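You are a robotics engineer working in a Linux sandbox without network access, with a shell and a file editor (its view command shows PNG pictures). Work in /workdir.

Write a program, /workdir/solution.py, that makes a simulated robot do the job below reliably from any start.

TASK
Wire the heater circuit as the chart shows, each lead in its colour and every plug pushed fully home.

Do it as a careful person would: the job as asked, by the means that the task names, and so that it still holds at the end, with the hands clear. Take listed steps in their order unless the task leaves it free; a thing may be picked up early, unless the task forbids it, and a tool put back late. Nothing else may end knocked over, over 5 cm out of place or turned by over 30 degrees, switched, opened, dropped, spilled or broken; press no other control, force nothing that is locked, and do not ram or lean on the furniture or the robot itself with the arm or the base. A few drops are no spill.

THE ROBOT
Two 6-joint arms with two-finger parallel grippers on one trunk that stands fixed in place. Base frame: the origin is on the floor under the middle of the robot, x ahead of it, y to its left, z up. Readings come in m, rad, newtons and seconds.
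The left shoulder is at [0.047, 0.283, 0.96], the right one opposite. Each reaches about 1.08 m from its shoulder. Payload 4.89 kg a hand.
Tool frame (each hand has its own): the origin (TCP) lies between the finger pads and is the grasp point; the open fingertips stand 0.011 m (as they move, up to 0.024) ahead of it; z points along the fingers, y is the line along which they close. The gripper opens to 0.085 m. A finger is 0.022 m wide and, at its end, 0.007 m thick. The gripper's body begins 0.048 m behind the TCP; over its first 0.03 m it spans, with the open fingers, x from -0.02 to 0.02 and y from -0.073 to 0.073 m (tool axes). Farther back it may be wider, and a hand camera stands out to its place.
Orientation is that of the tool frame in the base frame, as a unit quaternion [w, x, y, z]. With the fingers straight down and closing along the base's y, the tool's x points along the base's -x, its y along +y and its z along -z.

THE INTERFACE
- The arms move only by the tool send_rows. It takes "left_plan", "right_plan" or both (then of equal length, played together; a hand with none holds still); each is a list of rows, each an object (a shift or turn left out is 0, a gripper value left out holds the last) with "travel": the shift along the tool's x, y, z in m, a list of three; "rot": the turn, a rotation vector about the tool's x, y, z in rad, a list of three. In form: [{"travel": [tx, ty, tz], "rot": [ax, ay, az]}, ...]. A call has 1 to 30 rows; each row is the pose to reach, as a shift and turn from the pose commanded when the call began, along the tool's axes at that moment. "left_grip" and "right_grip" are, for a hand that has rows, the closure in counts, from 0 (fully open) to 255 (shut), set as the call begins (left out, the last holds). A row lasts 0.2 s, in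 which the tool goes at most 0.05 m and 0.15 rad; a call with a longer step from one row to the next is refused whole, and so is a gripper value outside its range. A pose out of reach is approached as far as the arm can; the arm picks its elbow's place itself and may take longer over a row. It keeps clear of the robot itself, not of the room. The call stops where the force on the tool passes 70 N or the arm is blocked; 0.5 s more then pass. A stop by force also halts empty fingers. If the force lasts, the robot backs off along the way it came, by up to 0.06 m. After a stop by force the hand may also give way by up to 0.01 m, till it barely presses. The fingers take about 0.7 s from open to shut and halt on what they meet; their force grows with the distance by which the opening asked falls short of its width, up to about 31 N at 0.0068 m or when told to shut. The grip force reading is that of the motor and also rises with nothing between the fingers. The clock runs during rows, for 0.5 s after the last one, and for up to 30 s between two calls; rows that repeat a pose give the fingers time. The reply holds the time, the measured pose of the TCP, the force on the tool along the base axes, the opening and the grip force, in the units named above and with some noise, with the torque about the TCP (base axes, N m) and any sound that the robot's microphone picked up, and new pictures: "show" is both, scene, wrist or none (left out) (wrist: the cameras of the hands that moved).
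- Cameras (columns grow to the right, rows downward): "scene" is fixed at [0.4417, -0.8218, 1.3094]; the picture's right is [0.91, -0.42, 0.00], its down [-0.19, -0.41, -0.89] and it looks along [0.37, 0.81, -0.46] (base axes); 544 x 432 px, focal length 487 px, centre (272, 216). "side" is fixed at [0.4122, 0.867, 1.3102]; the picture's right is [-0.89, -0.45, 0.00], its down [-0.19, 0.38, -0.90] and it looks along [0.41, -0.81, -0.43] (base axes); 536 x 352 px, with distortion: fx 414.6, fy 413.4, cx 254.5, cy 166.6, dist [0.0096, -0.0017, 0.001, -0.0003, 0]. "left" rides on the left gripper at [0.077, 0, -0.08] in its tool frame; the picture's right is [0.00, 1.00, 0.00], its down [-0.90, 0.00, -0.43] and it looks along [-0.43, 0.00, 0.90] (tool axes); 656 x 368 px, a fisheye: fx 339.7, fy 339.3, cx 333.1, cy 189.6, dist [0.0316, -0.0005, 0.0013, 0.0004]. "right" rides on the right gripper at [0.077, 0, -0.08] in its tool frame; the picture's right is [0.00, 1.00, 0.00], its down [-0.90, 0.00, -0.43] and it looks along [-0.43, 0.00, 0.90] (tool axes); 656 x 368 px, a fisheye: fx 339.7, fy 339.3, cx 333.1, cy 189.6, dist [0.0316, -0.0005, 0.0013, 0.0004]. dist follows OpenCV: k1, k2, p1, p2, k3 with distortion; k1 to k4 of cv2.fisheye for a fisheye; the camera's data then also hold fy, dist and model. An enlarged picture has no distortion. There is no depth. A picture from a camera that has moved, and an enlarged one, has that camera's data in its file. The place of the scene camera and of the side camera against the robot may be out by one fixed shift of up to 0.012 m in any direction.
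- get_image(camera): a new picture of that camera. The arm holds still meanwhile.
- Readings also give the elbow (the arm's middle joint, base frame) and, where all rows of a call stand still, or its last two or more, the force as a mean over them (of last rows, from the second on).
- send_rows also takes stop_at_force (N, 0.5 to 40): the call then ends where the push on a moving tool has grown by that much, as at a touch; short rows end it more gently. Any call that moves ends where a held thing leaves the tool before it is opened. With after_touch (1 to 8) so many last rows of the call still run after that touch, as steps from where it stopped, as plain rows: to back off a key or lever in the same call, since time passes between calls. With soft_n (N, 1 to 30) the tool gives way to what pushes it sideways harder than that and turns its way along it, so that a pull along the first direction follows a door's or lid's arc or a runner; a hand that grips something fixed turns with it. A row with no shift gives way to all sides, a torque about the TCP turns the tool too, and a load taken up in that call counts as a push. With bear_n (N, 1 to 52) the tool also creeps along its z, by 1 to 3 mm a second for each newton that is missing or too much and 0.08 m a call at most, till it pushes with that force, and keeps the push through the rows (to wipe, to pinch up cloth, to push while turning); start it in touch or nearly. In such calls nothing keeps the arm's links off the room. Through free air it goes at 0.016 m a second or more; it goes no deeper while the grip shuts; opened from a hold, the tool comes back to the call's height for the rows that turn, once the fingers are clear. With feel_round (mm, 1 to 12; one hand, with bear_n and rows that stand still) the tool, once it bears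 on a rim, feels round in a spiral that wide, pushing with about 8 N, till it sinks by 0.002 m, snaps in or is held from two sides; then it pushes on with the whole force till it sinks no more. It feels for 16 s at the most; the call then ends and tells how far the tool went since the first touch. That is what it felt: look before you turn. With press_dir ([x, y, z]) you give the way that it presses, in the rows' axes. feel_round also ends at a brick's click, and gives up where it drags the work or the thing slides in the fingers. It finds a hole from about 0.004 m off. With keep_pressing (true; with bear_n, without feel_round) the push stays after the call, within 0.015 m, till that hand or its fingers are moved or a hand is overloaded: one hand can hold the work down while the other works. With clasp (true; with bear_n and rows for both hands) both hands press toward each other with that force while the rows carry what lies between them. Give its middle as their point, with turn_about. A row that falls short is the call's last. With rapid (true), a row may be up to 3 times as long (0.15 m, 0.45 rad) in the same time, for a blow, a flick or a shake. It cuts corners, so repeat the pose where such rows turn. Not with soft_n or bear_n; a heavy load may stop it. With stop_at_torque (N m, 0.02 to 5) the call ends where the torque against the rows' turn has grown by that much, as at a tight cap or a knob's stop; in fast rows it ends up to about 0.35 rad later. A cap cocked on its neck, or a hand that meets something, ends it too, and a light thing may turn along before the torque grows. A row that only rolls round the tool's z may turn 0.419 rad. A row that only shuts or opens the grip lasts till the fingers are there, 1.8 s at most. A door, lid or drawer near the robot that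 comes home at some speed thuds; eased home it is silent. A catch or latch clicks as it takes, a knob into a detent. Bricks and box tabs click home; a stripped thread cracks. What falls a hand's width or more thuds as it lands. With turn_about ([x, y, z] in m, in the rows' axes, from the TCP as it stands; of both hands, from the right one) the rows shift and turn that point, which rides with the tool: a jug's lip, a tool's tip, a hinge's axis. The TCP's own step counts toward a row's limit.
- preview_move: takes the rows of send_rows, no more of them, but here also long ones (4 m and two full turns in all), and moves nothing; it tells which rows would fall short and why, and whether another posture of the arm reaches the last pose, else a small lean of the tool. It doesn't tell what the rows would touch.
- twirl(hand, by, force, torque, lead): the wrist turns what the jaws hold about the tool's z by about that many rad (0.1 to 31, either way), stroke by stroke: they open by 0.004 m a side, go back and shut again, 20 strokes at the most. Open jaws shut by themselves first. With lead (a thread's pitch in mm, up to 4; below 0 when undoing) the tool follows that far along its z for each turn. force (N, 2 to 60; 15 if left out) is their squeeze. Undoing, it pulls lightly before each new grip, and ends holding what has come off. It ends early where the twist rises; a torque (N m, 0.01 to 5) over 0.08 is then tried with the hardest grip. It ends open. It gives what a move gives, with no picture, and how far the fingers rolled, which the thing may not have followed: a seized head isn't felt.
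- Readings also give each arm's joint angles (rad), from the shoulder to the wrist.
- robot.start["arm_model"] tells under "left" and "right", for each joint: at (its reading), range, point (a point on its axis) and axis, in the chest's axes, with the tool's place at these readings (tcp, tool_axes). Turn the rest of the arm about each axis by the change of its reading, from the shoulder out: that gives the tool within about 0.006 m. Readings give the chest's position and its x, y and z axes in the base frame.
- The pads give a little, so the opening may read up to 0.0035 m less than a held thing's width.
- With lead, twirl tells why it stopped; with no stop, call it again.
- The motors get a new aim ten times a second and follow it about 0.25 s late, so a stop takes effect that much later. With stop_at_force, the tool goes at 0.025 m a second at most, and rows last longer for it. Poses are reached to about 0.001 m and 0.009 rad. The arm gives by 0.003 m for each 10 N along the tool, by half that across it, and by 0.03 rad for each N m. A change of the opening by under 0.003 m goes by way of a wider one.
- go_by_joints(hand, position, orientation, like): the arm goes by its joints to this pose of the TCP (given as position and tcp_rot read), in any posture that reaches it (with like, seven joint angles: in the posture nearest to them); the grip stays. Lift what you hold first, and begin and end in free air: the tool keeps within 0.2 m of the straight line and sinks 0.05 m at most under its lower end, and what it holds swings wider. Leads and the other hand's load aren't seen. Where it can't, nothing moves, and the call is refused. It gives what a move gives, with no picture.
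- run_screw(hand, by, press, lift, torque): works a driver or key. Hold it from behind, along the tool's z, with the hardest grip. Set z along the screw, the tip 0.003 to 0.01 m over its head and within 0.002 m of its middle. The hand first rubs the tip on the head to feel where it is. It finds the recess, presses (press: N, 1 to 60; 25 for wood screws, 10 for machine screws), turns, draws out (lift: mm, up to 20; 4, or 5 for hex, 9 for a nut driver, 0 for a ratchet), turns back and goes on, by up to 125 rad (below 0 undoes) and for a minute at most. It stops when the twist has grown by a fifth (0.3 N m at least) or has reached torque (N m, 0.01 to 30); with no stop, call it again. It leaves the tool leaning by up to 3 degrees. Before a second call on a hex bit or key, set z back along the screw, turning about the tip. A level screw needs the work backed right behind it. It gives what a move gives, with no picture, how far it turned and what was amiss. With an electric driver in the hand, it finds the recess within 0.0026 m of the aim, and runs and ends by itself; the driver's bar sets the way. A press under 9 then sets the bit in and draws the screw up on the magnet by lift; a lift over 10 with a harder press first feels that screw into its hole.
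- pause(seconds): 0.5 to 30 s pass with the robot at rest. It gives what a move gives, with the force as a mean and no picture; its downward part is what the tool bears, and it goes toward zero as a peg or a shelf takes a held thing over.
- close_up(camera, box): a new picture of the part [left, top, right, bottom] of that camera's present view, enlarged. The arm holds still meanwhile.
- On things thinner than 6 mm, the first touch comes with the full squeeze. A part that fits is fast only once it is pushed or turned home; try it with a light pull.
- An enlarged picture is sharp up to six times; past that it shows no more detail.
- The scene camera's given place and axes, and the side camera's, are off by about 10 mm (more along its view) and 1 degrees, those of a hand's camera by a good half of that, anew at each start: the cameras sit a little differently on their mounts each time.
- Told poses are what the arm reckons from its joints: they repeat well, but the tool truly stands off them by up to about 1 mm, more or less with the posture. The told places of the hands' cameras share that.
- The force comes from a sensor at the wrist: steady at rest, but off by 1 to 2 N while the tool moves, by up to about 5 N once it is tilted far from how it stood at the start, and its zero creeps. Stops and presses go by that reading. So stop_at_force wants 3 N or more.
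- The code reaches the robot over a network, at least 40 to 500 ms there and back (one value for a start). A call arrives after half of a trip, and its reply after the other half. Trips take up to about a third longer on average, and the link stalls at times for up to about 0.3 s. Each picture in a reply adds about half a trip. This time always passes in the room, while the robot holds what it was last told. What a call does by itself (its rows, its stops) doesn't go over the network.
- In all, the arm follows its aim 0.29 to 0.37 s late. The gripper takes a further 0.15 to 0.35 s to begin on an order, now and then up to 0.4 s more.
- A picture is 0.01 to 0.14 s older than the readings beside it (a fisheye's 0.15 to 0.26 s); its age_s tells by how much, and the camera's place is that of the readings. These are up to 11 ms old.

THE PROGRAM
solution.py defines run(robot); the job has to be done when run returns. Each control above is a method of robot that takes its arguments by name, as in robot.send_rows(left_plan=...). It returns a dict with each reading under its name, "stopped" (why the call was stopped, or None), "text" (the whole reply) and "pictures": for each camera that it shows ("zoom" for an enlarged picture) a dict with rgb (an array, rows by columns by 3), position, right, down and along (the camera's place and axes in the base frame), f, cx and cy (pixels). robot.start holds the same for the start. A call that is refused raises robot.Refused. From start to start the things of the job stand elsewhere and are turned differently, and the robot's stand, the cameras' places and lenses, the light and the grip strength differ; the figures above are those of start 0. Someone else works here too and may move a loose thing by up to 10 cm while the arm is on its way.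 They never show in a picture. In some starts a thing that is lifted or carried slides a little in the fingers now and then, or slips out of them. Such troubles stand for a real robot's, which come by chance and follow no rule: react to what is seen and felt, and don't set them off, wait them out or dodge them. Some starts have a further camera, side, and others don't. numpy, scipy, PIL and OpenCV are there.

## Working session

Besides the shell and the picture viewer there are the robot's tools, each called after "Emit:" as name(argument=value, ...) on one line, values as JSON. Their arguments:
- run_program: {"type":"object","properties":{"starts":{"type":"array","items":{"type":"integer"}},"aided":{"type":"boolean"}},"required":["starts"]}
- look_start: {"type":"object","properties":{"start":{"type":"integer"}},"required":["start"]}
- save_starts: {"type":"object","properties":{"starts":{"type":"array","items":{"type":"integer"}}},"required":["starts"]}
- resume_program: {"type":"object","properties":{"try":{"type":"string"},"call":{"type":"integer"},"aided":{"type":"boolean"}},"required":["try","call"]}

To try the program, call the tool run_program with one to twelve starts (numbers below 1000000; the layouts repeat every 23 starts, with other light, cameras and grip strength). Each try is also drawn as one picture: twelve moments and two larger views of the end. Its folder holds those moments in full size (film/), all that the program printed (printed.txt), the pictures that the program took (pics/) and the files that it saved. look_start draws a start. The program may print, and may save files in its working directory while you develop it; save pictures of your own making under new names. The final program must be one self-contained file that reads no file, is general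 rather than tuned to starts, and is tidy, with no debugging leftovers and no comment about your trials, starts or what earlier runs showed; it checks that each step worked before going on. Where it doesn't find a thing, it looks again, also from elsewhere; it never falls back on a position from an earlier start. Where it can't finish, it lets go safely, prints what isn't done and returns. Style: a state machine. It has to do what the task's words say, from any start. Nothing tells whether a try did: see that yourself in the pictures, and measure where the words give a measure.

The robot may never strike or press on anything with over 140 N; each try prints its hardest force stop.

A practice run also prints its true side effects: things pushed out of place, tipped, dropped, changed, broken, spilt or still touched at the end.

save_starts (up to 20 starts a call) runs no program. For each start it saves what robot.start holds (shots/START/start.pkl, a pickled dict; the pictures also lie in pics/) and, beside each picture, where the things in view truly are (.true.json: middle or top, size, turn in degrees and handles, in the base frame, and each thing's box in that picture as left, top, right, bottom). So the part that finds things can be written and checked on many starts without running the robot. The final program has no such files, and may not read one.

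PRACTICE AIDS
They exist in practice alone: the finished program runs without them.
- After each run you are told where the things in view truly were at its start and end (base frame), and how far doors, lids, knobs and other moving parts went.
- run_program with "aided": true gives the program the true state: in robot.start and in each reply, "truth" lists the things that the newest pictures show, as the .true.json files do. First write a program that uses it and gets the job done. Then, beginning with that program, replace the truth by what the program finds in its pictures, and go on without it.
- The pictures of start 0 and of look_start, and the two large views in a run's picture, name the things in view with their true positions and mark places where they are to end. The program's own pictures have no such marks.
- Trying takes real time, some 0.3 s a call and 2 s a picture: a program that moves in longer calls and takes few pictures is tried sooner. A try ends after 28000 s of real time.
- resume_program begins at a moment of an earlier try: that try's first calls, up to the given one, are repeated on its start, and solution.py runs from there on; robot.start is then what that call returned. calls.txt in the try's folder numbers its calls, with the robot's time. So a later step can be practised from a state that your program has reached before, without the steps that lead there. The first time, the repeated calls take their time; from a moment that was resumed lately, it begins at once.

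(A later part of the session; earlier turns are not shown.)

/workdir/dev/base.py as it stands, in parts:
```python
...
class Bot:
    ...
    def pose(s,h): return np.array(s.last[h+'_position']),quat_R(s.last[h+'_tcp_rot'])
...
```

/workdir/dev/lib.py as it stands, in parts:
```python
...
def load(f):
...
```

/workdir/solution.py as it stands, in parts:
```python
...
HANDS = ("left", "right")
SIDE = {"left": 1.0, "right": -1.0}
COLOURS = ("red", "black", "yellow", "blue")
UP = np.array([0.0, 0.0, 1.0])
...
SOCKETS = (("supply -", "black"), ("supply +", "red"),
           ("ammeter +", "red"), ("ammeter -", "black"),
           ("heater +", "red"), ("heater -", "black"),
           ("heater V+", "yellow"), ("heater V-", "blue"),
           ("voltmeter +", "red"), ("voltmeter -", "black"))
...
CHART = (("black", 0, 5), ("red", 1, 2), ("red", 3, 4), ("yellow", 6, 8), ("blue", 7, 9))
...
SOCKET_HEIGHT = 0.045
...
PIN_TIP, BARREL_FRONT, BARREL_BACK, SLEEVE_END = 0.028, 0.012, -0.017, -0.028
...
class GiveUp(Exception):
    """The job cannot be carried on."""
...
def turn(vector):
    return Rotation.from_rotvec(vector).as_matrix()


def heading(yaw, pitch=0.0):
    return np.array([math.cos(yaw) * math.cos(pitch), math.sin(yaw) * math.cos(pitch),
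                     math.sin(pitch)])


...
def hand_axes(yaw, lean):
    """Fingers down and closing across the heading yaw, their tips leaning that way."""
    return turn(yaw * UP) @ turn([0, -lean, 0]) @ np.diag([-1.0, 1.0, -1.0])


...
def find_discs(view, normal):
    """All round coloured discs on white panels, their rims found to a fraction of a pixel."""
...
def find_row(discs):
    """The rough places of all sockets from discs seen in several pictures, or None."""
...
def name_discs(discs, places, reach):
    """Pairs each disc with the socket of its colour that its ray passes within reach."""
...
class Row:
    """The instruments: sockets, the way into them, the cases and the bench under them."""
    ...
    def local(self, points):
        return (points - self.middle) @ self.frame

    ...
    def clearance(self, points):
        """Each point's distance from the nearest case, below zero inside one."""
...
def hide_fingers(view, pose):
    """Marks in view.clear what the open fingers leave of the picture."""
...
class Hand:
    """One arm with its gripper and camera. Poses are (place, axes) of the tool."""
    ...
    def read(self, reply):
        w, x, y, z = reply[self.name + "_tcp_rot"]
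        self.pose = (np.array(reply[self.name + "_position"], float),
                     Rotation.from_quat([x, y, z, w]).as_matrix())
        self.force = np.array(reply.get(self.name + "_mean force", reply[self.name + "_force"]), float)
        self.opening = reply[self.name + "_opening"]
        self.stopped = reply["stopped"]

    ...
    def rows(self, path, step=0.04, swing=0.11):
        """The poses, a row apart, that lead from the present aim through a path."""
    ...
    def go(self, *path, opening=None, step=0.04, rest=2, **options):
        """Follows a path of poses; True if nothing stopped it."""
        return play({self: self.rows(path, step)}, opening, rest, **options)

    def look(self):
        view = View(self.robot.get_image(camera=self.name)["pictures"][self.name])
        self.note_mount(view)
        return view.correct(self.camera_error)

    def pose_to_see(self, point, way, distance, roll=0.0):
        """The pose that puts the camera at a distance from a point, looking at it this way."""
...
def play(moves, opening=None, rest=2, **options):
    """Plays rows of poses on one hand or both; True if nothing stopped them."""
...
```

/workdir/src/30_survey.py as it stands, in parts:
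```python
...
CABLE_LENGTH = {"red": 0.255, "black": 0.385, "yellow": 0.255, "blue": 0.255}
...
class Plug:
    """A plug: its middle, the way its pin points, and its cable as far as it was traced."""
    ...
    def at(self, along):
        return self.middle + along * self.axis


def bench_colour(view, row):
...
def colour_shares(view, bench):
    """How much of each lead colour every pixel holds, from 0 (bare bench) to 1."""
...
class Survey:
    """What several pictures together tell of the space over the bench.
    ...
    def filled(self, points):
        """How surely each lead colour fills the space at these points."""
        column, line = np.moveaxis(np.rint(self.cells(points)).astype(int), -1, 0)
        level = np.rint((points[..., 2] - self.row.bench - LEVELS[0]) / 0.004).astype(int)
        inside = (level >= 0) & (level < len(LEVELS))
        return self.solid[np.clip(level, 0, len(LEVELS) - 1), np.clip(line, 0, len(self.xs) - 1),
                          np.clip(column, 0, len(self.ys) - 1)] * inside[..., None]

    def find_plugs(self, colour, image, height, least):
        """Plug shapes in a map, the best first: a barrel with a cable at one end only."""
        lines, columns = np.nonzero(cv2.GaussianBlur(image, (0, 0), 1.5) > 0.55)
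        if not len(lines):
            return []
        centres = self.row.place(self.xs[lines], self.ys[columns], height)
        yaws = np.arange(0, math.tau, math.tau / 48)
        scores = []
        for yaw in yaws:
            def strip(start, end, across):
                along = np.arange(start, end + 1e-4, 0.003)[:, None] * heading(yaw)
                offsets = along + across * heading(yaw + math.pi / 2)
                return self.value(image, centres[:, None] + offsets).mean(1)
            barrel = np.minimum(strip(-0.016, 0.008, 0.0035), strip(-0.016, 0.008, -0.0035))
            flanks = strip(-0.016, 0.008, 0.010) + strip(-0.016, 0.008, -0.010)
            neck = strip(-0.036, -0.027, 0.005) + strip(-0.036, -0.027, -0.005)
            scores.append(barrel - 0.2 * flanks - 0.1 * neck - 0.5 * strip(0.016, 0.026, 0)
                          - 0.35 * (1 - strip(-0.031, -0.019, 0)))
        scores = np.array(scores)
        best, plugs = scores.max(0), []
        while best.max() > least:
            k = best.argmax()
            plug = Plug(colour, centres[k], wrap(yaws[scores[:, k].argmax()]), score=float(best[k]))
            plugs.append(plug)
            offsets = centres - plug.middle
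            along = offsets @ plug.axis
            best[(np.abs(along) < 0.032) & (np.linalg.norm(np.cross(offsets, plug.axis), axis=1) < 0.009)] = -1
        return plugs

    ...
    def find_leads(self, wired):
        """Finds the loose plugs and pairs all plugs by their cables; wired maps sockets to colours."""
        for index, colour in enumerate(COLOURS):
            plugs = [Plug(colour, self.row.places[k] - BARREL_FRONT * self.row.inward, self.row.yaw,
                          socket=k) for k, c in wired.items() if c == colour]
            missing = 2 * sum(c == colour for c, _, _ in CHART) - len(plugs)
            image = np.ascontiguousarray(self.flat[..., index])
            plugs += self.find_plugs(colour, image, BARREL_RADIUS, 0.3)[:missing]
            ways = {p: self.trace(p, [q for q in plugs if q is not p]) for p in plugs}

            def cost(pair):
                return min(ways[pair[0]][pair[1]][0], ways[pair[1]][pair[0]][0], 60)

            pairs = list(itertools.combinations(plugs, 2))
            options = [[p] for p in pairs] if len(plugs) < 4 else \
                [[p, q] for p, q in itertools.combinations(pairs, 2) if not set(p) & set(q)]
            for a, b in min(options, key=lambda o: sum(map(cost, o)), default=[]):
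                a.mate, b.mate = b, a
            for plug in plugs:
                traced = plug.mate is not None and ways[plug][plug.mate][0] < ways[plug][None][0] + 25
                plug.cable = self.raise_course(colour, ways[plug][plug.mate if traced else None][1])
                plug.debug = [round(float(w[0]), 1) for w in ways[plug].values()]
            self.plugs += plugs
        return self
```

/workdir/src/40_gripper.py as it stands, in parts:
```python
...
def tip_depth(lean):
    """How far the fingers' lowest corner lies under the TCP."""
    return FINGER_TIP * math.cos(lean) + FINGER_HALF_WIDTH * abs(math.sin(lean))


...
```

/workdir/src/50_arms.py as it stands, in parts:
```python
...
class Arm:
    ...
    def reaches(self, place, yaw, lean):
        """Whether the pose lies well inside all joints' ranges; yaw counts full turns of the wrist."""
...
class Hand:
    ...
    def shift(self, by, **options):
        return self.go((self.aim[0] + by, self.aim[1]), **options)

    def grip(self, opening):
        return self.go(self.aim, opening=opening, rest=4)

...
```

```bash
cd /workdir && cat > src/60_plan.py <<'EOF'
# ---------------------------------------------------------------- choosing the next plug

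LEANS = (0.17, 0.26, 0.35, 0.43)
HOVER, CARRY_HEIGHT, LANE = 0.06, 0.09, -0.085


@dataclass
class Move:
    """A plug, the hand that takes it with this yaw and lean, and its socket."""
    plug: Plug
    hand: Hand
    yaw: float
    lean: float
    socket: int


def grasp_pose(plug, yaw, lean, bench):
    """The fingers across the barrel, their tips as low as the bench allows."""
    axes, spot = hand_axes(yaw, lean), plug.at(GRIP_AT)
    floor = max(bench, spot[2] - 0.010)
    return spot - (floor + tip_depth(lean) - spot[2]) / math.cos(lean) * axes[:, 2], axes


def seated(row, socket, colour):
    return Plug(colour, row.places[socket] - BARREL_FRONT * row.inward, row.yaw, socket=socket)


class Planner:
    """Weighs the loose plugs of a survey against each other."""

    def __init__(self, survey, hands, failures):
        self.survey, self.row, self.hands, self.failures = survey, survey.row, hands, failures
        self.loose = [p for p in survey.plugs if p.socket is None]
        self.taken = {p.socket for p in survey.plugs}

    def targets(self, plug):
        """The sockets that a plug may go to, each with the one for its lead's other end."""
        pairs = [(a, b) for colour, a, b in CHART if colour == plug.colour]
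        pairs += [(b, a) for a, b in pairs]
        if plug.mate is None:
            return []
        if plug.mate.socket is not None:
            return [(a, b) for a, b in pairs if b == plug.mate.socket and a not in self.taken]
        pairs = [pair for pair in pairs if not self.taken & set(pair)]
        rivals = [p for p in self.loose if p.colour == plug.colour and p not in (plug, plug.mate)]
        if len(pairs) > 2 and rivals:
            leftmost = np.mean([p.middle[1] for p in rivals]) < (plug.middle[1] + plug.mate.middle[1]) / 2
            pairs = pairs[0::2] if leftmost else pairs[1::2]
        return pairs

    def crowding(self, plug):
        """How much of other plugs and cables lies where the fingers have to go."""
        total = 0.0
        for other in self.survey.plugs:
            parts = [(other.cable[:2 * len(other.cable) // 3], 0.5)]
            if other is not plug:
                parts.append((other.at(np.arange(SLEEVE_END, PIN_TIP, 0.004)[:, None]), 2.0))
            for points, weight in parts:
                along = np.abs((points - plug.at(GRIP_AT)) @ heading(plug.yaw))
                across = np.abs((points - plug.middle) @ heading(plug.yaw + math.pi / 2))
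                total += weight * np.sum(np.clip((0.017 - along) / 0.004, 0, 1)
                                         * np.clip((0.030 - across) / 0.006, 0, 1))
        return total

    def covered(self, plug, pair):
        """How many loose plugs of other leads the lead would hang over."""
        ends = self.row.local(self.row.places[list(pair)])[:, 1]
        depth = 0.05 + (CABLE_LENGTH[plug.colour] - 0.6 * np.ptp(ends)) / 2
        spots = self.row.local(np.array([p.middle for p in self.loose if p not in (plug, plug.mate)]).reshape(-1, 3))
        return np.sum((spots[:, 0] > -depth) & (np.abs(spots[:, 1] - ends.mean()) < np.ptp(ends) / 2 + 0.035))

    def cost(self, plug, pair):
        here, there = self.row.places[list(pair)]
        cost = self.crowding(plug) + 4 * self.failures(plug)
        if plug.mate.socket is not None:
            return cost
        drag = np.linalg.norm(plug.mate.middle - here + 0.04 * self.row.inward) - CABLE_LENGTH[plug.colour] + 0.06
        crossing = (plug.middle[1] - plug.mate.middle[1]) * (here[1] - there[1]) < 0
        return cost + 6 + 2 * self.covered(plug, pair) + 30 * max(drag, 0) + crossing \
            + 0.3 * self.crowding(plug.mate)

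    def fits(self, hand, plug, yaw, lean):
        """Whether a hand gets to a plug without touching a case."""
        place, axes = grasp_pose(plug, yaw, lean, self.row.bench)
        return self.row.clearance(place + GRIPPER @ axes.T).min() > 0.003 and hand.arm.reaches(place, yaw, lean)

    def wiring_move(self, plug, socket):
        goal = seated(self.row, socket, plug.colour)
        for hand in sorted(self.hands, key=lambda h: -SIDE[h.name] * (plug.middle[1] + goal.middle[1])):
            for lean, turns in itertools.product(LEANS, (0, 1)):
                yaw = plug.yaw - turns * math.copysign(math.tau, plug.yaw)
                if abs(yaw) < 3.6 and self.fits(hand, plug, yaw, lean) and hand.arm.reaches(
                        grasp_pose(goal, goal.yaw, lean, 0)[0] + 0.012 * self.row.inward, goal.yaw, lean):
                    return Move(plug, hand, yaw, lean, socket)
        return None

    def best_move(self):
        options = [(self.cost(plug, pair), plug, pair[0]) for plug in self.loose for pair in self.targets(plug)]
        for _, plug, socket in sorted(options, key=lambda option: option[0]):
            move = self.wiring_move(plug, socket)
            if move:
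                return move
        return None


EOF
cat > src/70_job.py <<'EOF'
# ---------------------------------------------------------------- the job

# Survey poses of the left hand (x, y, z, lean); the right hand's are their mirror images.
INNER, MIDDLE, OUTER = (0.62, 0.11, 1.015, 0.17), (0.757, 0.26, 1.02, 0.0), (0.62, 0.42, 1.015, 0.17)
# Calibration views of a socket: yaw, tilt downward, roll and distance of the camera.
CALIBRATION_VIEWS = ((0, 0.8, 0, 0.24), (-0.45, 0.6, 0.5, 0.22), (-0.45, 0.9, -0.5, 0.24), (0, 0.45, 0, 0.2),
                     (0.45, 0.9, 0.5, 0.24), (0.45, 0.6, -0.5, 0.22), (0, 0.7, 0, 0.17))
CRUISE_HEIGHT = 0.22
STIFFNESS = 3100.0


def survey_pose(hand, pose, offset=(0, 0, 0)):
    x, y, z, lean = pose
    return np.array([x, SIDE[hand.name] * y, z]) + offset, hand_axes(0, lean)


class Job:
    """The state machine. Each state is a method that returns the next state."""

    def __init__(self, robot):
        self.hands = [Hand(robot, name) for name in HANDS]
        self.row = self.survey = self.move = None
        self.held = None
        self.wired = {}
        self.failed = []
        self.rounds = 0

    def run(self):
        state = self.calibrate
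        while state:
            state = state()

    def sweep(self, offset=(0, 0, 0)):
        """Pictures of the whole bench, three from each hand."""
        views = {hand: [] for hand in self.hands}
        for poses in ((INNER, OUTER), (MIDDLE, MIDDLE), (OUTER, INNER)):
            play({hand: hand.rows([survey_pose(hand, pose, offset)]) for hand, pose in zip(self.hands, poses)},
                 opening=WIDE)
            for hand in self.hands:
                views[hand].append(hide_fingers(hand.look()))
        return views

    def calibrate(self):
        views = self.sweep()
        discs = {hand: [d for view in views[hand] for d in find_discs(view, heading(0))] for hand in self.hands}
        places = find_row(sum(discs.values(), []))
        if places is None:
            raise GiveUp("the sockets were not found")
        rough, self.sockets = Row(places), {}
        for hand, socket in zip(self.hands[::-1], (6, 2)):
            for yaw, tilt, roll, distance in CALIBRATION_VIEWS:
                hand.go(hand.pose_to_see(places[socket], heading(rough.yaw + yaw, -tilt), distance, roll))
                discs[hand] += find_discs(hand.look(), rough.inward)
            hand.camera_error, self.sockets[hand], miss = calibrate(name_discs(discs[hand], places, 0.025), places)
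            hand.go(survey_pose(hand, OUTER))
        left, right = (self.sockets[hand] for hand in self.hands)
        self.row = Row(np.vstack([left[:5], right[5:]]))
        return self.look_round

    def look_round(self):
        self.rounds += 1
        if self.rounds > 16:
            raise GiveUp("too many attempts")
        self.survey = Survey(self.row, sum(self.sweep().values(), []))
        self.wired = {k: colour for k, colour in self.wired.items() if self.survey.holds(k, colour)}
        self.survey.find_leads(self.wired)
        return self.inspect if len(self.wired) == len(SOCKETS) else self.choose

    def failures(self, plug):
        return sum(p.colour == plug.colour and np.linalg.norm(p.middle - plug.middle) < 0.015 for p in self.failed)

    def choose(self):
        self.move = Planner(self.survey, self.hands, self.failures).best_move()
        if self.move is None:
            raise GiveUp("no plug can be taken")
        return self.approach

    def cruise(self, place):
        return np.array([place[0], place[1], self.row.bench + CRUISE_HEIGHT])

    def approach(self):
        move, hand = self.move, self.move.hand
        place, axes = grasp_pose(move.plug, move.yaw, move.lean, self.row.bench)
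        other = self.hands[hand is self.hands[0]]
        halfway = (hand.aim[0] + self.cruise(place)) / 2, hand_axes(move.yaw / 2, move.lean)
        play({hand: hand.rows([halfway, (self.cruise(place), axes)]), other: other.rows([survey_pose(other, OUTER)])},
             opening=NARROW, rest=0)
        hand.go((place + HOVER * UP, axes), step=0.03)
        view = hand.look()
        shares = np.ascontiguousarray(colour_shares(view, bench_colour(view, self.row))[..., COLOURS.index(move.plug.colour)])
        plug = fit_plug(view, move.plug, (0.005, 0.004, 0.001, 0.08, 0.03), shares)
        if plug.score < 0.8:
            return self.fail
        move.yaw += plug.yaw - move.plug.yaw
        move.plug = plug
        return self.grasp

    def grasp(self):
        move, hand = self.move, self.move.hand
        place, axes = grasp_pose(move.plug, move.yaw, move.lean, self.row.bench)
        hand.go((place + 0.03 * UP, axes), (place + 0.014 * UP, axes), step=0.015)
        touched = not hand.go((place - 0.005 * UP, axes), step=0.001, rest=0, stop_at_force=4)
        if hand.pose[0][2] > place[2] + 0.0075:
            return self.fail
        hand.go((hand.pose[0] + 0.0008 * UP if touched else place, axes), rest=0)
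        hand.grip(SHUT)
        if not 0.009 < hand.opening < 0.013:
            return self.fail
        place, axes = hand.pose
        middle = (move.plug.middle - place) @ axes * [1, 0, 1]
        self.held = middle, move.lean - move.plug.pitch
        return self.carry

    def holding(self, middle, yaw):
        """The pose that puts the held plug's middle there, level and pointing that way."""
        offset, lean = self.held
        axes = hand_axes(yaw, lean)
        return middle - axes @ offset, axes

    def carry(self):
        move, hand, row = self.move, self.move.hand, self.row
        x, y, _ = row.local(move.plug.middle)
        goal = row.local(row.places[move.socket])[1]
        path = [(x, y, CARRY_HEIGHT, move.yaw), (min(x, LANE), y, CARRY_HEIGHT, move.yaw),
                (LANE, (y + goal) / 2, CARRY_HEIGHT, (move.yaw + row.yaw) / 2), (LANE, goal, CARRY_HEIGHT, row.yaw),
                (-0.05, goal, SOCKET_HEIGHT + 0.02, row.yaw), (-PIN_TIP - 0.014, goal, SOCKET_HEIGHT, row.yaw)]
        if not hand.go(*[self.holding(row.place(*p[:3]), p[3]) for p in path], step=0.02) or hand.opening < 0.008:
            return self.fail
        return self.align

    def align(self):
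        move, hand, row = self.move, self.move.hand, self.row
        place, axes = hand.pose
        plug = Plug(move.plug.colour, place + axes @ self.held[0], row.yaw)
        socket = self.sockets[hand][move.socket]
        view = hand.look(np.array([plug.at(SLEEVE_END - 0.004), socket + 0.013 * UP]))
        plug = fit_plug(view, plug, (0.003, 0.0015, 0.002, 0.015, 0.08), held=True)
        self.hole, score = fit_socket(view, row, socket)
        place, axes = view.tool
        self.held = (plug.middle - place) @ axes, math.asin(axes[:, 2] @ row.inward) - plug.pitch
        return self.insert

    def push(self, depth, step):
        """Aims the pin's tip so deep into its socket and returns the force against it."""
        hand, row = self.move.hand, self.row
        hand.go(self.holding(self.hole + (depth - PIN_TIP) * row.inward, row.yaw), step=step, rest=3)
        return (self.zero - hand.force) @ row.inward

    def insert(self):
        hand, home = self.move.hand, PIN_TIP - BARREL_FRONT
        self.zero = np.zeros(3)
        self.push(-0.005, 0.005)
        self.zero = hand.force
        if self.push(0.005, 0.0015) > 8:
            self.push(-0.014, 0.004)
            return self.fail
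        depth = home + 0.005
        force = self.push(depth, 0.002)
        for _ in range(3):
            if force < 17:
                depth += (20 - force) / STIFFNESS
                force = self.push(depth, 0.001)
        rest = depth - force / STIFFNESS
        pull = self.push(rest - 0.0013, 0.002)
        self.push(depth, 0.002)
        self.push(rest, 0.002)
        self.wired[self.move.socket] = self.move.plug.colour
        return self.release

    def release(self):
        hand = self.move.hand
        hand.grip(NARROW)
        self.held = None
        hand.shift(0.06 * UP, step=0.015, rest=0)
        hand.go((self.cruise(hand.aim[0] - 0.03 * self.row.inward), hand.aim[1]), rest=0)
        return self.look_round

    def fail(self):
        self.failed.append(self.move.plug)
        hand = self.move.hand
        hand.grip(NARROW)
        self.held = None
        hand.go((self.cruise(hand.aim[0]), hand.aim[1]), (self.cruise(hand.aim[0]), hand_axes(self.move.yaw / 2, 0.17)), rest=0)
        return self.look_round

    def inspect(self):
        return None


def run(robot):
    try:
        Job(robot).run()
    except GiveUp as reason:
        print("Not done:", reason)
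EOF
python3 - <<'EOF'
s=open('/workdir/src/30_survey.py').read()
s=s.replace('''    def find_plugs(self''','''    def holds(self, socket, colour):
        """Whether a plug of this colour stands out from a socket."""
        points = self.row.places[socket] - np.arange(0.012, 0.03, 0.002)[:, None] * self.row.inward
        return self.filled(points)[:, COLOURS.index(colour)].mean() > 0.5

    def find_plugs(self''')
s=s.replace("                plug.debug = [round(float(w[0]), 1) for w in ways[plug].values()]\n","")
open('/workdir/src/30_survey.py','w').write(s)
EOF
cat > dev/spy.py <<'EOF'

# ======== development spy (not part of the final program)
import pickle as _pk, time as _tm, os as _os
_LOG=[]; _N=[0]; _V=[0]
def _mm(v): return np.round(np.asarray(v)*1e3,1).tolist()
def _dump(tag,**k):
    _LOG.append(tag); _pk.dump(k,open('d%03d_%s.pkl'%(_N[0],tag),'wb'))
def _vd(v): return dict(v.__dict__)
def _pd(p): return {k:(v if k!='mate' else None) for k,v in p.__dict__.items()}
class _Rob:
    def __init__(s,r): s.r=r; s.start=r.start; s.Refused=r.Refused
    def __getattr__(s,n):
        f=getattr(s.r,n)
        def g(**k):
            rep=f(**k); _N[0]+=1
            if rep.get('stopped') and not (k.get('stop_at_force')==4): print('   #%d STOP'%_N[0],rep['stopped'][:150])
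            for key in rep:
                if 'sound' in key and rep[key]: print('   #%d'%_N[0],key,rep[key])
            return rep
        return g
_fp=fit_plug
def fit_plug(view,plug,spread,shares=None,held=False):
    q=_fp(view,plug,spread,shares,held); F=turn(plug.yaw*UP)
    print('   fit',plug.colour,'held' if held else '',_mm((q.middle-plug.middle)@F),'yaw %.1f pitch %.1f score %.2f'%(math.degrees(q.yaw-plug.yaw),math.degrees(q.pitch),q.score))
    _dump('held' if held else 'plug',view=_vd(view),plug=_pd(plug),fit=_pd(q),spread=spread); return q
_fs=fit_socket
def fit_socket(view,row,place):
    p,s=_fs(view,row,place); print('   socket',_mm(p-place),'score %.2f'%s); _dump('socket',places=row.places,place=place,fit=p); return p,s
_Su=Survey.__init__
def _su(s,row,views,*a):
    _Su(s,row,views,*a); s._views=views
Survey.__init__=_su
_fl=Survey.find_leads
def _find(s,wired,*a):
    r=_fl(s,wired,*a); _dump('survey',places=s.row.places,views=[_vd(v) for v in s._views],wired=dict(wired))
    print('   wired',sorted(wired),'loose',' '.join('%s(%d,%d,%d|%.2f>%s)'%(p.colour[:3],p.middle[0]*1e3,p.middle[1]*1e3,math.degrees(p.yaw),p.score,'-' if p.mate is None else p.mate.socket if p.mate.socket is not None else 'y%d'%(p.mate.middle[1]*1e3)) for p in s.plugs if p.socket is None)); return r
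Survey.find_leads=_find
_pu=Job.push
def _push(s,depth,*a,**k):
    f=_pu(s,depth,*a,**k); h=s.move.hand; tip=h.pose[0]+h.pose[1]@s.held[0]+PIN_TIP*s.row.inward-s.hole
    print('   push %.1f tip %s F %.1f'%(depth*1e3,_mm(tip),f),np.round(h.force-s.zero,1)[1:].tolist(),h.opening); return f
Job.push=_push
def _run(s):
    state=getattr(s,_FIRST); t0=_tm.time()
    while state:
        n=state.__name__; m=s.move
        if n=='look_round': _pk.dump({'err':[h.camera_error for h in s.hands],'sockets':[s.sockets[h] for h in s.hands],'wired':s.wired,'model':s.hands[0].robot.start['arm_model'],'mount':[h.told_mount for h in s.hands]},open('state%03d.pkl'%_N[0],'wb'))
        x=''
        if n=='approach': x='%s (%d,%d) %s yaw %d lean %d -> %s'%(m.plug.colour,m.plug.middle[0]*1e3,m.plug.middle[1]*1e3,m.hand.name,math.degrees(m.yaw),math.degrees(m.lean),m.socket)
        if n in('carry','fail') and m: x='z %.1f open %.1f'%((m.hand.pose[0][2]-tip_depth(m.lean)-s.row.bench)*1e3,m.hand.opening*1e3)
        print('#%d [%ds] %s %s'%(_N[0],_tm.time()-t0,n,x)); state=state()
_FIRST='calibrate'
Job.run=_run
_run0=run
def run(robot): _run0(_Rob(robot))
EOF
cat > mk.sh <<'EOF'
#!/bin/bash
# mk.sh [extra files] : dev build with the spy
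cd /workdir; cat src/*.py dev/spy.py "$@" > solution.py; python3 -c "import ast;ast.parse(open('solution.py').read())"
EOF
chmod +x mk.sh; ./mk.sh
```

```text
(no output)
```

Emit:
run_program(starts=[0])

```text
start 0: the program ran to its end; ended at 673 s after 396 calls; force stops 1, the hardest at 72 N; side effects: none; picture: runs/013_start0/film.png
truly, at the start (base frame, m): red lead middle [0.855, 0.449, 0.743]; red plug middle [0.955, 0.476, 0.746], turned -107.0 degrees; red plug middle [0.922, 0.371, 0.746], turned -107.0 degrees; red lead middle [0.767, 0.278, 0.743]; red plug middle [0.858, 0.326, 0.746], turned -95.0 degrees; red plug middle [0.85, 0.216, 0.746], turned -95.0 degrees; black lead middle [0.734, -0.108, 0.743]; black plug middle [0.796, 0.024, 0.746], turned -73.0 degrees; black plug middle [0.863, -0.196, 0.746], turned -73.0 degrees; yellow lead middle [0.773, -0.37, 0.743]; yellow plug middle [0.861, -0.316, 0.746], turned -91.0 degrees; yellow plug middle [0.86, -0.426, 0.746], turned -90.0 degrees; blue lead middle [0.689, -0.071, 0.743]; blue plug middle [0.792, -0.077, 0.746], turned -125.0 degrees; blue plug middle [0.729, -0.167, 0.746], turned -125.0 degrees
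truly, at the end (base frame, m): red lead middle [0.819, 0.111, 0.781]; red plug middle [0.88, 0.17, 0.785], turned -90.0 degrees; red plug middle [0.88, 0.095, 0.785], turned 90.0 degrees; red lead middle [0.788, 0.071, 0.773]; red plug middle [0.88, 0.055, 0.785], turned -90.0 degrees; red plug middle [0.818, 0.17, 0.746], turned 165.0 degrees; black lead middle [0.817, 0.077, 0.778]; black plug middle [0.879, 0.21, 0.78], turned -91.0 degrees; black plug middle [0.88, -0.07, 0.785], turned -90.0 degrees; yellow lead middle [0.798, -0.213, 0.763]; yellow plug middle [0.833, -0.28, 0.746], turned -171.0 degrees; yellow plug middle [0.88, -0.235, 0.785], turned -90.0 degrees; blue lead middle [0.795, -0.214, 0.774]; blue plug middle [0.88, -0.15, 0.785], turned -90.0 degrees; blue plug middle [0.88, -0.275, 0.785], turned -90.0 degrees; wiring chart middle [1.186, -0.109, 0.897], turned -88.0 degrees
980s] grasp 
#321 [1002s] carry z 1.6 open 11.6
   #322 STOP stopped in row 7 (left hand): the force on the tool passed its limit at 72 N (the readings are from after the stop); the commanded pose is now the mea
#322 [1010s] fail z 49.2 open 11.6
#324 [1019s] look_round 
   wired [0, 1, 5, 7, 8, 9] loose red(855,319,7|0.85>y225) red(846,225,15|0.80>y319) red(823,333,37|0.80>1) yel(832,-276,-82|0.64>8)
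#333 [1042s] choose 
#333 [1043s] approach red (823,333) left yaw 37 lean 9 -> 2
   fit red  [-4.3, -0.5, 0.4] yaw -0.6 pitch 1.4 score 1.50
#336 [1052s] grasp 
#340 [1070s] carry z 4.7 open 11.6
#341 [1087s] align 
   fit red held [0.8, 0.4, -0.4] yaw 0.3 pitch -0.6 score 0.54
   socket [-0.6, 0.6, 0.5] score 0.77
#342 [1089s] insert 
   push -5.0 tip [-5.2, -0.4, 0.5] F 0.6 [-0.6, -1.0] 0.0116
   push 5.0 tip [5.1, 0.3, -0.0] F -0.0 [0.5, -0.9] 0.0116
   push 23.0 tip [19.0, -0.1, -0.0] F 13.8 [3.0, 1.2] 0.0116
   push 25.0 tip [19.0, -0.3, -0.3] F 21.2 [5.0, 3.5] 0.0116
   push 16.8 tip [18.6, -0.1, -0.9] F -5.3 [0.3, -2.8] 0.0116
   push 25.0 tip [19.0, 0.1, -0.4] F 20.0 [4.4, 1.8] 0.0116
   push 18.1 tip [19.1, 0.1, -0.7] F 0.1 [-0.0, -3.1] 0.0116
#349 [1122s] release 
#352 [1127s] look_round 
   wired [0, 1, 2, 5, 7, 8, 9] loose red(855,323,7|0.88>y225) red(848,225,15|0.81>y323) yel(832,-276,-82|0.63>8)
#361 [1148s] choose 
#361 [1148s] approach red (848,225) left yaw 15 lean 9 -> 3
   fit red  [-4.5, -0.9, 0.0] yaw 0.5 pitch 1.1 score 1.53
#364 [1156s] grasp 
#366 [1166s] fail z 22.1 open 24.8
#368 [1172s] look_round 
   wired [0, 1, 2, 5, 7, 8, 9] loose red(855,323,7|0.85>y223) red(844,223,15|0.68>y323) yel(832,-276,-82|0.62>8)
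#377 [1191s] choose 
#377 [1191s] approach red (855,323) left yaw 7 lean 14 -> 3
   fit red  [-3.2, -0.6, -0.1] yaw 1.2 pitch 0.8 score 1.55
#380 [1200s] grasp 
#384 [1209s] carry z 1.8 open 11.6
#385 [1224s] align 
   fit red held [1.4, 0.4, -0.4] yaw 0.4 pitch -0.3 score 0.57
   socket [-0.6, 0.6, 0.1] score 0.80
#386 [1226s] insert 
   push -5.0 tip [-5.1, -0.5, 0.3] F 0.5 [-0.8, -0.7] 0.0116
   push 5.0 tip [4.7, -0.1, -0.1] F 0.4 [-0.2, -0.2] 0.0116
   push 23.0 tip [18.8, -0.1, -0.2] F 13.6 [2.0, 0.4] 0.0116
   push 25.1 tip [18.7, -0.0, -0.2] F 20.2 [2.0, 2.0] 0.0116
   push 17.3 tip [18.8, 0.1, -0.5] F -4.9 [-1.4, -2.4] 0.0116
   push 25.1 tip [18.8, 0.1, -0.2] F 19.1 [1.0, 2.6] 0.0116
   push 18.6 tip [18.9, 0.0, -0.5] F 0.8 [-0.4, -0.1] 0.0116
#393 [1256s] release 
#396 [1262s] look_round 
Not done: too many attempts
```

```bash
cd /workdir && grep -v "push" runs/013_start0/printed.txt | head -130 | grep -v -e choose -e "insert" -e release -e "] grasp" -e "] align" | cut -c1-330
```

```text
#0 [0s] calibrate 
#40 [89s] look_round 
   wired [] loose red(857,327,0|0.82>y217) red(919,371,-15|0.82>y475) red(955,475,-15|0.78>y371) red(850,217,0|0.77>y327) bla(797,25,15|0.73>y-194) bla(870,-194,15|0.67>y25) yel(863,-426,0|0.84>y-316) yel(862,-316,0|0.83>y-426) blu(791,-76,-37|0.81>y-167) blu(728,-167,-37|0.78>y-76)
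#49 [109s] approach red (955,475) left yaw -15 lean 9 -> 1
   fit red  [-1.6, -0.9, -0.1] yaw -3.0 pitch -0.9 score 1.56
#56 [130s] carry z 1.6 open 11.6
   fit red held [0.6, 0.2, -0.4] yaw -0.1 pitch 1.4 score 0.57
   socket [-0.6, 0.5, 0.8] score 0.73
#69 [192s] look_round 
   wired [1] loose red(857,327,0|0.88>1) red(855,357,29|0.86>y217) red(848,217,0|0.78>y357) bla(795,23,15|0.78>y-196) bla(866,-196,15|0.68>y23) yel(863,-426,0|0.86>y-316) yel(862,-316,0|0.83>y-426) blu(730,-167,-37|0.79>y-76) blu(791,-76,-37|0.79>y-167)
#78 [212s] approach red (857,327) left yaw 0 lean 14 -> 2
   fit red  [-1.8, -1.5, -0.0] yaw -2.8 pitch 0.7 score 1.56
#83 [227s] fail z 11.7 open 23.6
#85 [232s] look_round 
   wired [1] loose red(853,355,29|0.86>y217) red(857,327,0|0.85>1) red(848,217,0|0.73>y355) bla(795,23,15|0.80>y-196) bla(866,-196,15|0.66>y23) yel(863,-426,0|0.87>y-316) yel(862,-316,0|0.82>y-426) blu(732,-169,-37|0.78>y-76) blu(791,-76,-37|0.76>y-169)
#94 [252s] approach black (866,-196) right yaw 15 lean 20 -> 5
   fit black  [-3.0, 1.2, 0.0] yaw 2.7 pitch 0.1 score 1.07
#101 [271s] carry z 1.7 open 11.6
   fit black held [2.4, 0.2, -0.2] yaw 0.2 pitch 1.2 score 0.53
   socket [-0.3, 0.2, 0.3] score 0.81
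#113 [325s] look_round 
   wired [1, 5] loose red(853,355,29|0.85>y217) red(857,327,0|0.85>1) red(848,217,0|0.74>y355) bla(791,17,-45|0.77>5) yel(863,-426,0|0.87>y-316) yel(862,-316,0|0.82>y-426) blu(730,-167,-37|0.80>y-78) blu(793,-78,-37|0.72>y-167)
#122 [346s] approach black (791,17) left yaw -45 lean 9 -> 0
   fit black  [-2.7, -1.9, -0.0] yaw -4.7 pitch 1.6 score 1.56
#129 [368s] carry z 1.4 open 11.6
   fit black held [1.4, 0.3, -1.1] yaw -0.3 pitch -1.0 score 0.62
   socket [-0.4, 0.5, 0.8] score 0.77
#141 [427s] look_round 
   wired [0, 1, 5] loose red(853,355,29|0.87>y215) red(857,327,0|0.83>1) red(850,215,-7|0.68>y355) yel(863,-426,0|0.87>y-316) yel(862,-316,0|0.82>y-426) blu(730,-167,-37|0.79>y-78) blu(793,-78,-37|0.75>y-167)
#150 [447s] approach blue (730,-167) right yaw -37 lean 9 -> 9
   fit blue  [-1.8, 0.6, 0.1] yaw 3.2 pitch 0.9 score 1.51
#157 [466s] carry z 2.0 open 11.6
   fit blue held [1.0, 0.1, 0.4] yaw -0.1 pitch -0.2 score 0.58
   socket [-0.4, 0.0, 0.7] score 0.81
#169 [517s] look_round 
   wired [0, 1, 5, 9] loose red(853,355,29|0.88>y215) red(857,327,0|0.84>1) red(852,215,-7|0.69>y355) yel(863,-426,0|0.83>y-314) yel(862,-314,0|0.78>y-426) blu(793,-86,52|0.79>9)
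#178 [538s] approach blue (793,-86) right yaw 52 lean 9 -> 7
   fit blue  [1.3, 0.2, 0.2] yaw 2.2 pitch -0.0 score 1.51
#185 [558s] carry z 1.7 open 12.1
   fit blue held [0.1, 0.2, 0.4] yaw 0.1 pitch 0.1 score 0.50
   socket [-0.4, -0.1, 0.3] score 0.76
#197 [613s] look_round 
   wired [0, 1, 5, 7, 9] loose red(853,355,29|0.87>y215) red(857,327,0|0.81>1) red(852,215,-7|0.67>y355) yel(863,-426,0|0.84>y-314) yel(862,-314,0|0.81>y-426)
#206 [634s] approach yellow (863,-426) right yaw 0 lean 9 -> 8
   fit yellow  [-3.3, 0.7, 0.4] yaw -0.4 pitch 1.3 score 1.62
#213 [654s] carry z 1.8 open 11.6
   fit yellow held [0.7, 0.3, 0.1] yaw 0.1 pitch -0.7 score 0.59
   socket [-0.2, -0.1, 0.6] score 0.79
#225 [710s] look_round 
   wired [0, 1, 5, 7, 8, 9] loose red(853,355,29|0.88>y217) red(857,327,0|0.83>1) red(848,217,0|0.69>y355) yel(832,-276,-82|0.60>8)
#234 [730s] approach red (857,327) left yaw 0 lean 14 -> 2
   fit red  [-1.4, -1.2, 0.0] yaw -1.9 pitch 1.9 score 1.55
#239 [749s] fail z 11.5 open 23.1
#241 [754s] look_round 
   wired [0, 1, 5, 7, 8, 9] loose red(853,355,29|0.87>y217) red(857,327,0|0.87>1) red(848,217,0|0.69>y355) yel(834,-280,-82|0.59>8)
#250 [787s] approach red (853,355) left yaw 29 lean 14 -> 3
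   fit red  [-1.8, -0.6, -0.1] yaw 0.5 pitch 0.2 score 1.55
#255 [804s] fail z 10.1 open 22.4
#257 [809s] look_round 
   wired [0, 1, 5, 7, 8, 9] loose red(853,355,29|0.89>y217) red(859,325,-7|0.78>1) red(848,217,0|0.71>y355) yel(832,-276,-82|0.63>8)
#266 [833s] approach red (859,325) left yaw -7 lean 14 -> 2
   fit red  [-3.4, 0.1, -0.0] yaw 4.1 pitch -0.7 score 1.56
#271 [848s] fail z 11.6 open 22.8
#273 [853s] look_round 
   wired [0, 1, 5, 7, 8, 9] loose red(853,355,29|0.86>y217) red(859,325,-7|0.77>1) red(848,217,0|0.71>y355) yel(832,-276,-82|0.62>8)
#282 [874s] approach red (859,325) left yaw -7 lean 14 -> 2
   fit red  [-3.2, -0.3, 0.0] yaw 4.3 pitch -0.9 score 1.55
#287 [890s] fail z 11.5 open 23.1
#289 [895s] look_round 
   wired [0, 1, 5, 7, 8, 9] loose red(853,355,29|0.88>y217) red(859,325,-7|0.78>1) red(848,217,0|0.73>y355) yel(832,-276,-82|0.63>8)
#298 [923s] approach red (853,355) left yaw 29 lean 14 -> 3
   fit red  [-1.7, -1.0, -0.1] yaw 0.3 pitch 0.6 score 1.54
#303 [939s] fail z 9.5 open 22.8
#305 [944s] look_round 
   wired [0, 1, 5, 7, 8, 9] loose red(853,355,29|0.86>y217) red(855,325,0|0.84>1) red(848,217,0|0.72>y355) yel(832,-276,-82|0.62>8)
#314 [971s] approach red (848,217) left yaw 0 lean 9 -> 3
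   fit red  [-0.7, -0.9, 0.1] yaw -4.2 pitch 1.5 score 1.57
#321 [1002s] carry z 1.6 open 11.6
   #322 STOP stopped in row 7 (left hand): the force on the tool passed its limit at 72 N (the readings are from after the stop); the commanded pose is now the mea
#322 [1010s] fail z 49.2 open 11.6
#324 [1019s] look_round 
   wired [0, 1, 5, 7, 8, 9] loose red(855,319,7|0.85>y225) red(846,225,15|0.80>y319) red(823,333,37|0.80>1) yel(832,-276,-82|0.64>8)
#333 [1043s] approach red (823,333) left yaw 37 lean 9 -> 2
   fit red  [-4.3, -0.5, 0.4] yaw -0.6 pitch 1.4 score 1.50
```

View /workdir/runs/013_start0/film.png

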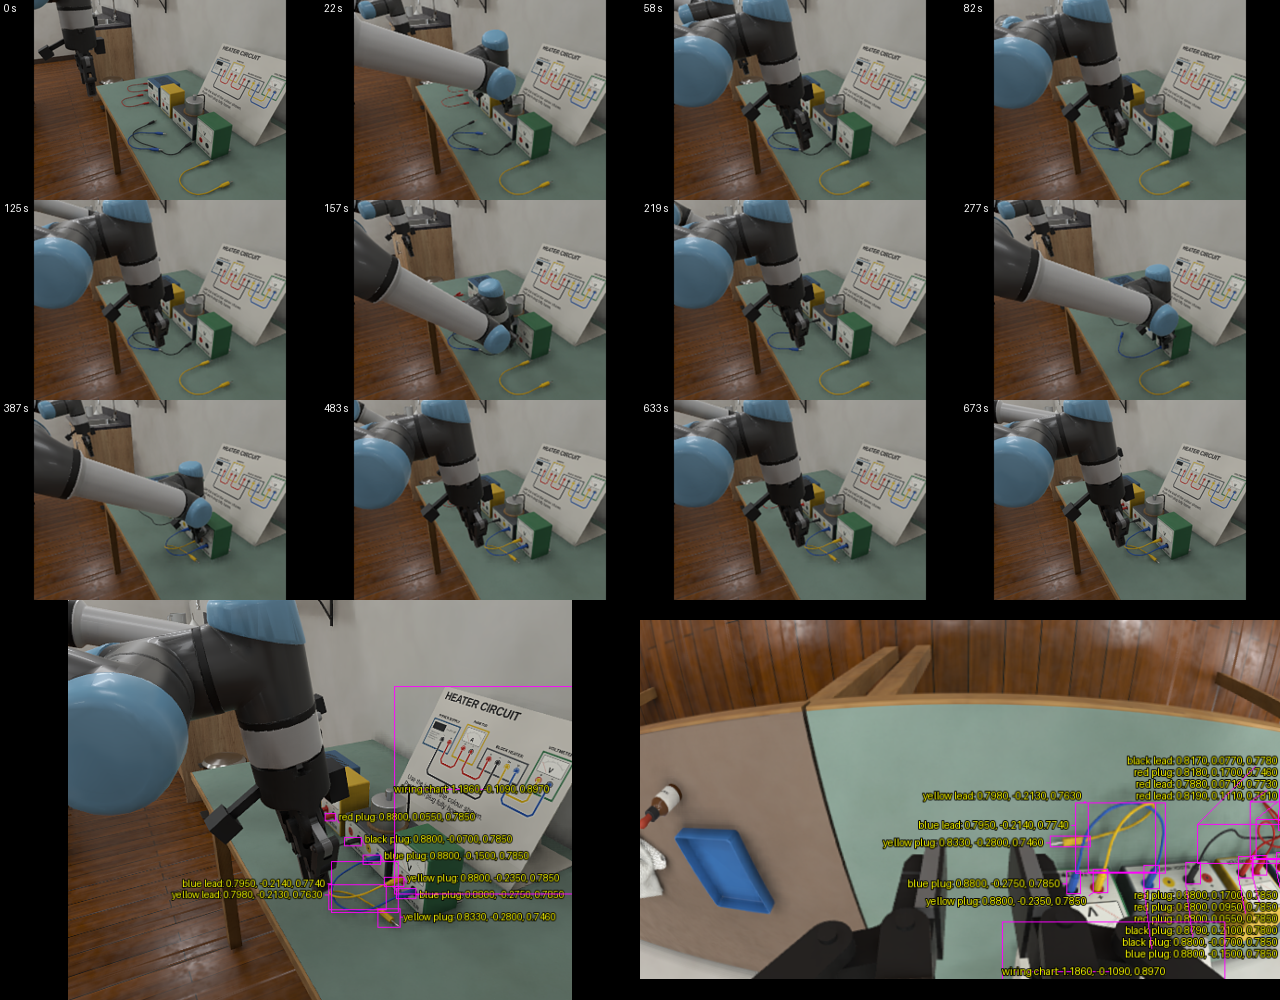

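```bash
cd /workdir
cat > mkres.py <<'EOF'
# mkres.py RUNPREFIX CALL FIRSTSTATE [extra.py...] : dev build that resumes an earlier try
import sys,glob,pickle,base64,subprocess
d=glob.glob('/workdir/runs/%s*'%sys.argv[1])[0]; call=int(sys.argv[2])
fs=sorted(f for f in glob.glob(d+'/state*.pkl') if int(f[-7:-4])<=call) or sorted(glob.glob(d+'/state*.pkl'))[:1]
st=pickle.load(open(fs[-1],'rb'))
open('/tmp/res.py','w').write('''
import base64 as _b
_ST=_pk.loads(_b.b64decode(%r)); _FIRST=%r; _N[0]=%d
_ji=Job.__init__
def _init(s,robot):
    pics={h:robot.r.get_image(camera=h)['pictures'][h] for h in HANDS}; _N[0]+=2
    robot.start={**robot.start,'arm_model':_ST['model'],'pictures':pics}
    if 'left_tcp_rot' not in robot.start: robot.start.update({k:v for k,v in robot.pause(seconds=0.5).items() if k!='pictures'})
    _ji(s,robot); s.wired=dict(_ST['wired']); s.sockets={}
    for h,e,p,m in zip(s.hands,_ST['err'],_ST['sockets'],_ST['mount']): h.camera_error=e; s.sockets[h]=p; h.told_mount=m
    s.row=Row(np.vstack([_ST['sockets'][0][:5],_ST['sockets'][1][5:]]))
Job.__init__=_init
'''%(base64.b64encode(pickle.dumps(st)).decode(),sys.argv[3],call))
subprocess.run(['/workdir/mk.sh','/tmp/res.py',*sys.argv[4:]]); print(fs[-1],st['wired'])
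EOF
cat > dev/e9.py <<'EOF'
def _exp(s):
    hand=s.hands[0]; row=s.row; rob=hand.robot
    p,A=hand.pose; yaw=math.atan2(-A[0,1],A[1,1]); s.held=(np.array([-0.007,0,0.021]),0.17); m0=p+A@s.held[0]
    def T(tag):
        rep=rob.get_image(camera='side'); m=hand.pose[0]+hand.pose[1]@s.held[0]
        print(tag,'held',_mm(m),[(t['centre'],t['yaw']) for t in rep['truth'] if t['name']=='red plug' and t['centre'][1]>0.0])
    def go(x,y,h,yw,step=0.02,rest=0): return hand.go(s.holding(np.array([x,y,row.bench+h]),yw),step=step,rest=rest)
    go(m0[0],m0[1],0.10,yaw); T('up10')
    go(0.90,0.45,0.20,yaw); T('up20')
    go(0.88,0.45,0.26,yaw); T('up26')
    go(0.88,0.45,0.33,0); T('up33'); T('again')
    go(0.85,0.36,0.33,0); T('over'); T('again')
    go(0.85,0.36,0.27,0,0.01); T('27')
    go(0.85,0.32,0.22,0,0.01); T('22')
    go(0.83,0.26,0.15,0,0.015); T('15')
    go(0.81,0.20,0.09,0,0.015); T('9')
    go(0.85,0.17,0.045,0,0.015); T('end')
    rob.get_image(camera='left')
Job._exp=_exp
EOF
python3 mkres.py 013 56 _exp dev/e9.py; sed -n 40,70p runs/013_start0/calls.txt | tr '\n' ';'
```

```text
/workdir/runs/013_start0/state040.pkl {}
40 55.3 s send_rows;41 58.0 s send_rows;42 58.1 s get_image;43 58.2 s get_image;44 60.6 s send_rows;45 60.7 s get_image;46 60.8 s get_image;47 63.2 s send_rows;48 63.2 s get_image;49 63.4 s get_image;50 69.1 s send_rows;51 72.0 s send_rows;52 72.1 s get_image;53 74.5 s send_rows;54 78.5 s send_rows;55 79.4 s send_rows;56 81.7 s send_rows;57 88.4 s send_rows;58 90.3 s send_rows;59 90.4 s close_up;60 92.5 s send_rows;61 95.2 s send_rows;62 98.5 s send_rows;63 100.2 s send_rows;64 102.3 s send_rows;65 104.4 s send_rows;66 106.4 s send_rows;67 108.7 s send_rows;68 110.2 s send_rows;69 111.5 s send_rows;70 113.8 s send_rows;
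```

Emit:
resume_program(try="013_start0", call=56, aided=true)

```text
start 0: the program ran to its end; ended at 102 s after 25 calls; force stops 0; side effects: ci red lead a is still touched; picture: runs/014_start0/film.png
truly, at the start (base frame, m): red lead middle [0.855, 0.449, 0.743]; red plug middle [0.955, 0.476, 0.746], turned -107.0 degrees; red plug middle [0.922, 0.371, 0.746], turned -107.0 degrees; red lead middle [0.767, 0.278, 0.743]; red plug middle [0.858, 0.326, 0.746], turned -95.0 degrees; red plug middle [0.85, 0.216, 0.746], turned -95.0 degrees; black lead middle [0.734, -0.108, 0.743]; black plug middle [0.796, 0.024, 0.746], turned -73.0 degrees; black plug middle [0.863, -0.196, 0.746], turned -73.0 degrees; yellow lead middle [0.773, -0.37, 0.743]; yellow plug middle [0.861, -0.316, 0.746], turned -91.0 degrees; yellow plug middle [0.86, -0.426, 0.746], turned -90.0 degrees; blue lead middle [0.689, -0.071, 0.743]; blue plug middle [0.792, -0.077, 0.746], turned -125.0 degrees; blue plug middle [0.729, -0.167, 0.746], turned -125.0 degrees
truly, at the end (base frame, m): red lead middle [0.746, 0.218, 0.763]; red plug middle [0.853, 0.17, 0.783], turned -90.0 degrees; red plug middle [0.783, 0.332, 0.749], turned 143.0 degrees; red lead middle [0.767, 0.278, 0.743]; red plug middle [0.858, 0.326, 0.746], turned -95.0 degrees; red plug middle [0.85, 0.216, 0.746], turned -95.0 degrees; black lead middle [0.734, -0.108, 0.743]; black plug middle [0.796, 0.024, 0.746], turned -73.0 degrees; black plug middle [0.863, -0.196, 0.746], turned -73.0 degrees; yellow lead middle [0.773, -0.37, 0.743]; yellow plug middle [0.861, -0.316, 0.746], turned -91.0 degrees; yellow plug middle [0.86, -0.426, 0.746], turned -90.0 degrees; blue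 lead middle [0.689, -0.071, 0.743]; blue plug middle [0.792, -0.077, 0.746], turned -125.0 degrees; blue plug middle [0.729, -0.167, 0.746], turned -125.0 degrees; wiring chart middle [1.186, -0.109, 0.897], turned -88.0 degrees
#58 [0s] _exp 
up10 held [952.7, 475.8, 838.8] [([0.955, 0.475, 0.838], -108.0), ([0.92, 0.366, 0.746], -118.0), ([0.858, 0.326, 0.746], -95.0), ([0.85, 0.216, 0.746], -95.0)]
up20 held [899.8, 450.6, 938.7] [([0.902, 0.45, 0.938], -108.0), ([0.904, 0.375, 0.748], 128.0), ([0.858, 0.326, 0.746], -95.0), ([0.85, 0.216, 0.746], -95.0)]
up26 held [879.3, 450.6, 998.6] [([0.881, 0.45, 0.998], -108.0), ([0.862, 0.404, 0.76], 122.0), ([0.858, 0.326, 0.746], -95.0), ([0.85, 0.216, 0.746], -95.0)]
up33 held [879.8, 450.4, 1068.8] [([0.882, 0.45, 1.068], -90.0), ([0.783, 0.443, 0.801], 114.0), ([0.858, 0.326, 0.746], -95.0), ([0.85, 0.216, 0.746], -95.0)]
again held [879.8, 450.4, 1068.8] [([0.882, 0.45, 1.068], -90.0), ([0.785, 0.442, 0.801], 114.0), ([0.858, 0.326, 0.746], -95.0), ([0.85, 0.216, 0.746], -95.0)]
over held [849.9, 360.9, 1069.1] [([0.852, 0.361, 1.068], -90.0), ([0.787, 0.396, 0.799], 111.0), ([0.858, 0.326, 0.746], -95.0), ([0.85, 0.216, 0.746], -95.0)]
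again held [849.9, 360.9, 1069.1] [([0.852, 0.361, 1.068], -90.0), ([0.786, 0.391, 0.798], 111.0), ([0.858, 0.326, 0.746], -95.0), ([0.85, 0.216, 0.746], -95.0)]
27 held [850.1, 360.3, 1008.8] [([0.852, 0.36, 1.008], -90.0), ([0.775, 0.365, 0.765], 122.0), ([0.858, 0.326, 0.746], -95.0), ([0.85, 0.216, 0.746], -95.0)]
22 held [850.1, 320.4, 959.1] [([0.852, 0.32, 0.958], -90.0), ([0.771, 0.346, 0.757], 163.0), ([0.858, 0.326, 0.746], -95.0), ([0.85, 0.216, 0.746], -95.0)]
15 held [830.0, 259.7, 889.3] [([0.832, 0.26, 0.888], -90.0), ([0.773, 0.338, 0.749], -122.0), ([0.858, 0.326, 0.746], -95.0), ([0.85, 0.216, 0.746], -95.0)]
9 held [810.2, 200.1, 829.7] [([0.812, 0.2, 0.828], -90.0), ([0.772, 0.338, 0.749], -98.0), ([0.858, 0.326, 0.746], -95.0), ([0.85, 0.216, 0.746], -95.0)]
end held [851.0, 169.5, 784.6] [([0.853, 0.17, 0.783], -90.0), ([0.783, 0.332, 0.75], 148.0), ([0.858, 0.326, 0.746], -95.0), ([0.85, 0.216, 0.746], -95.0)]
```

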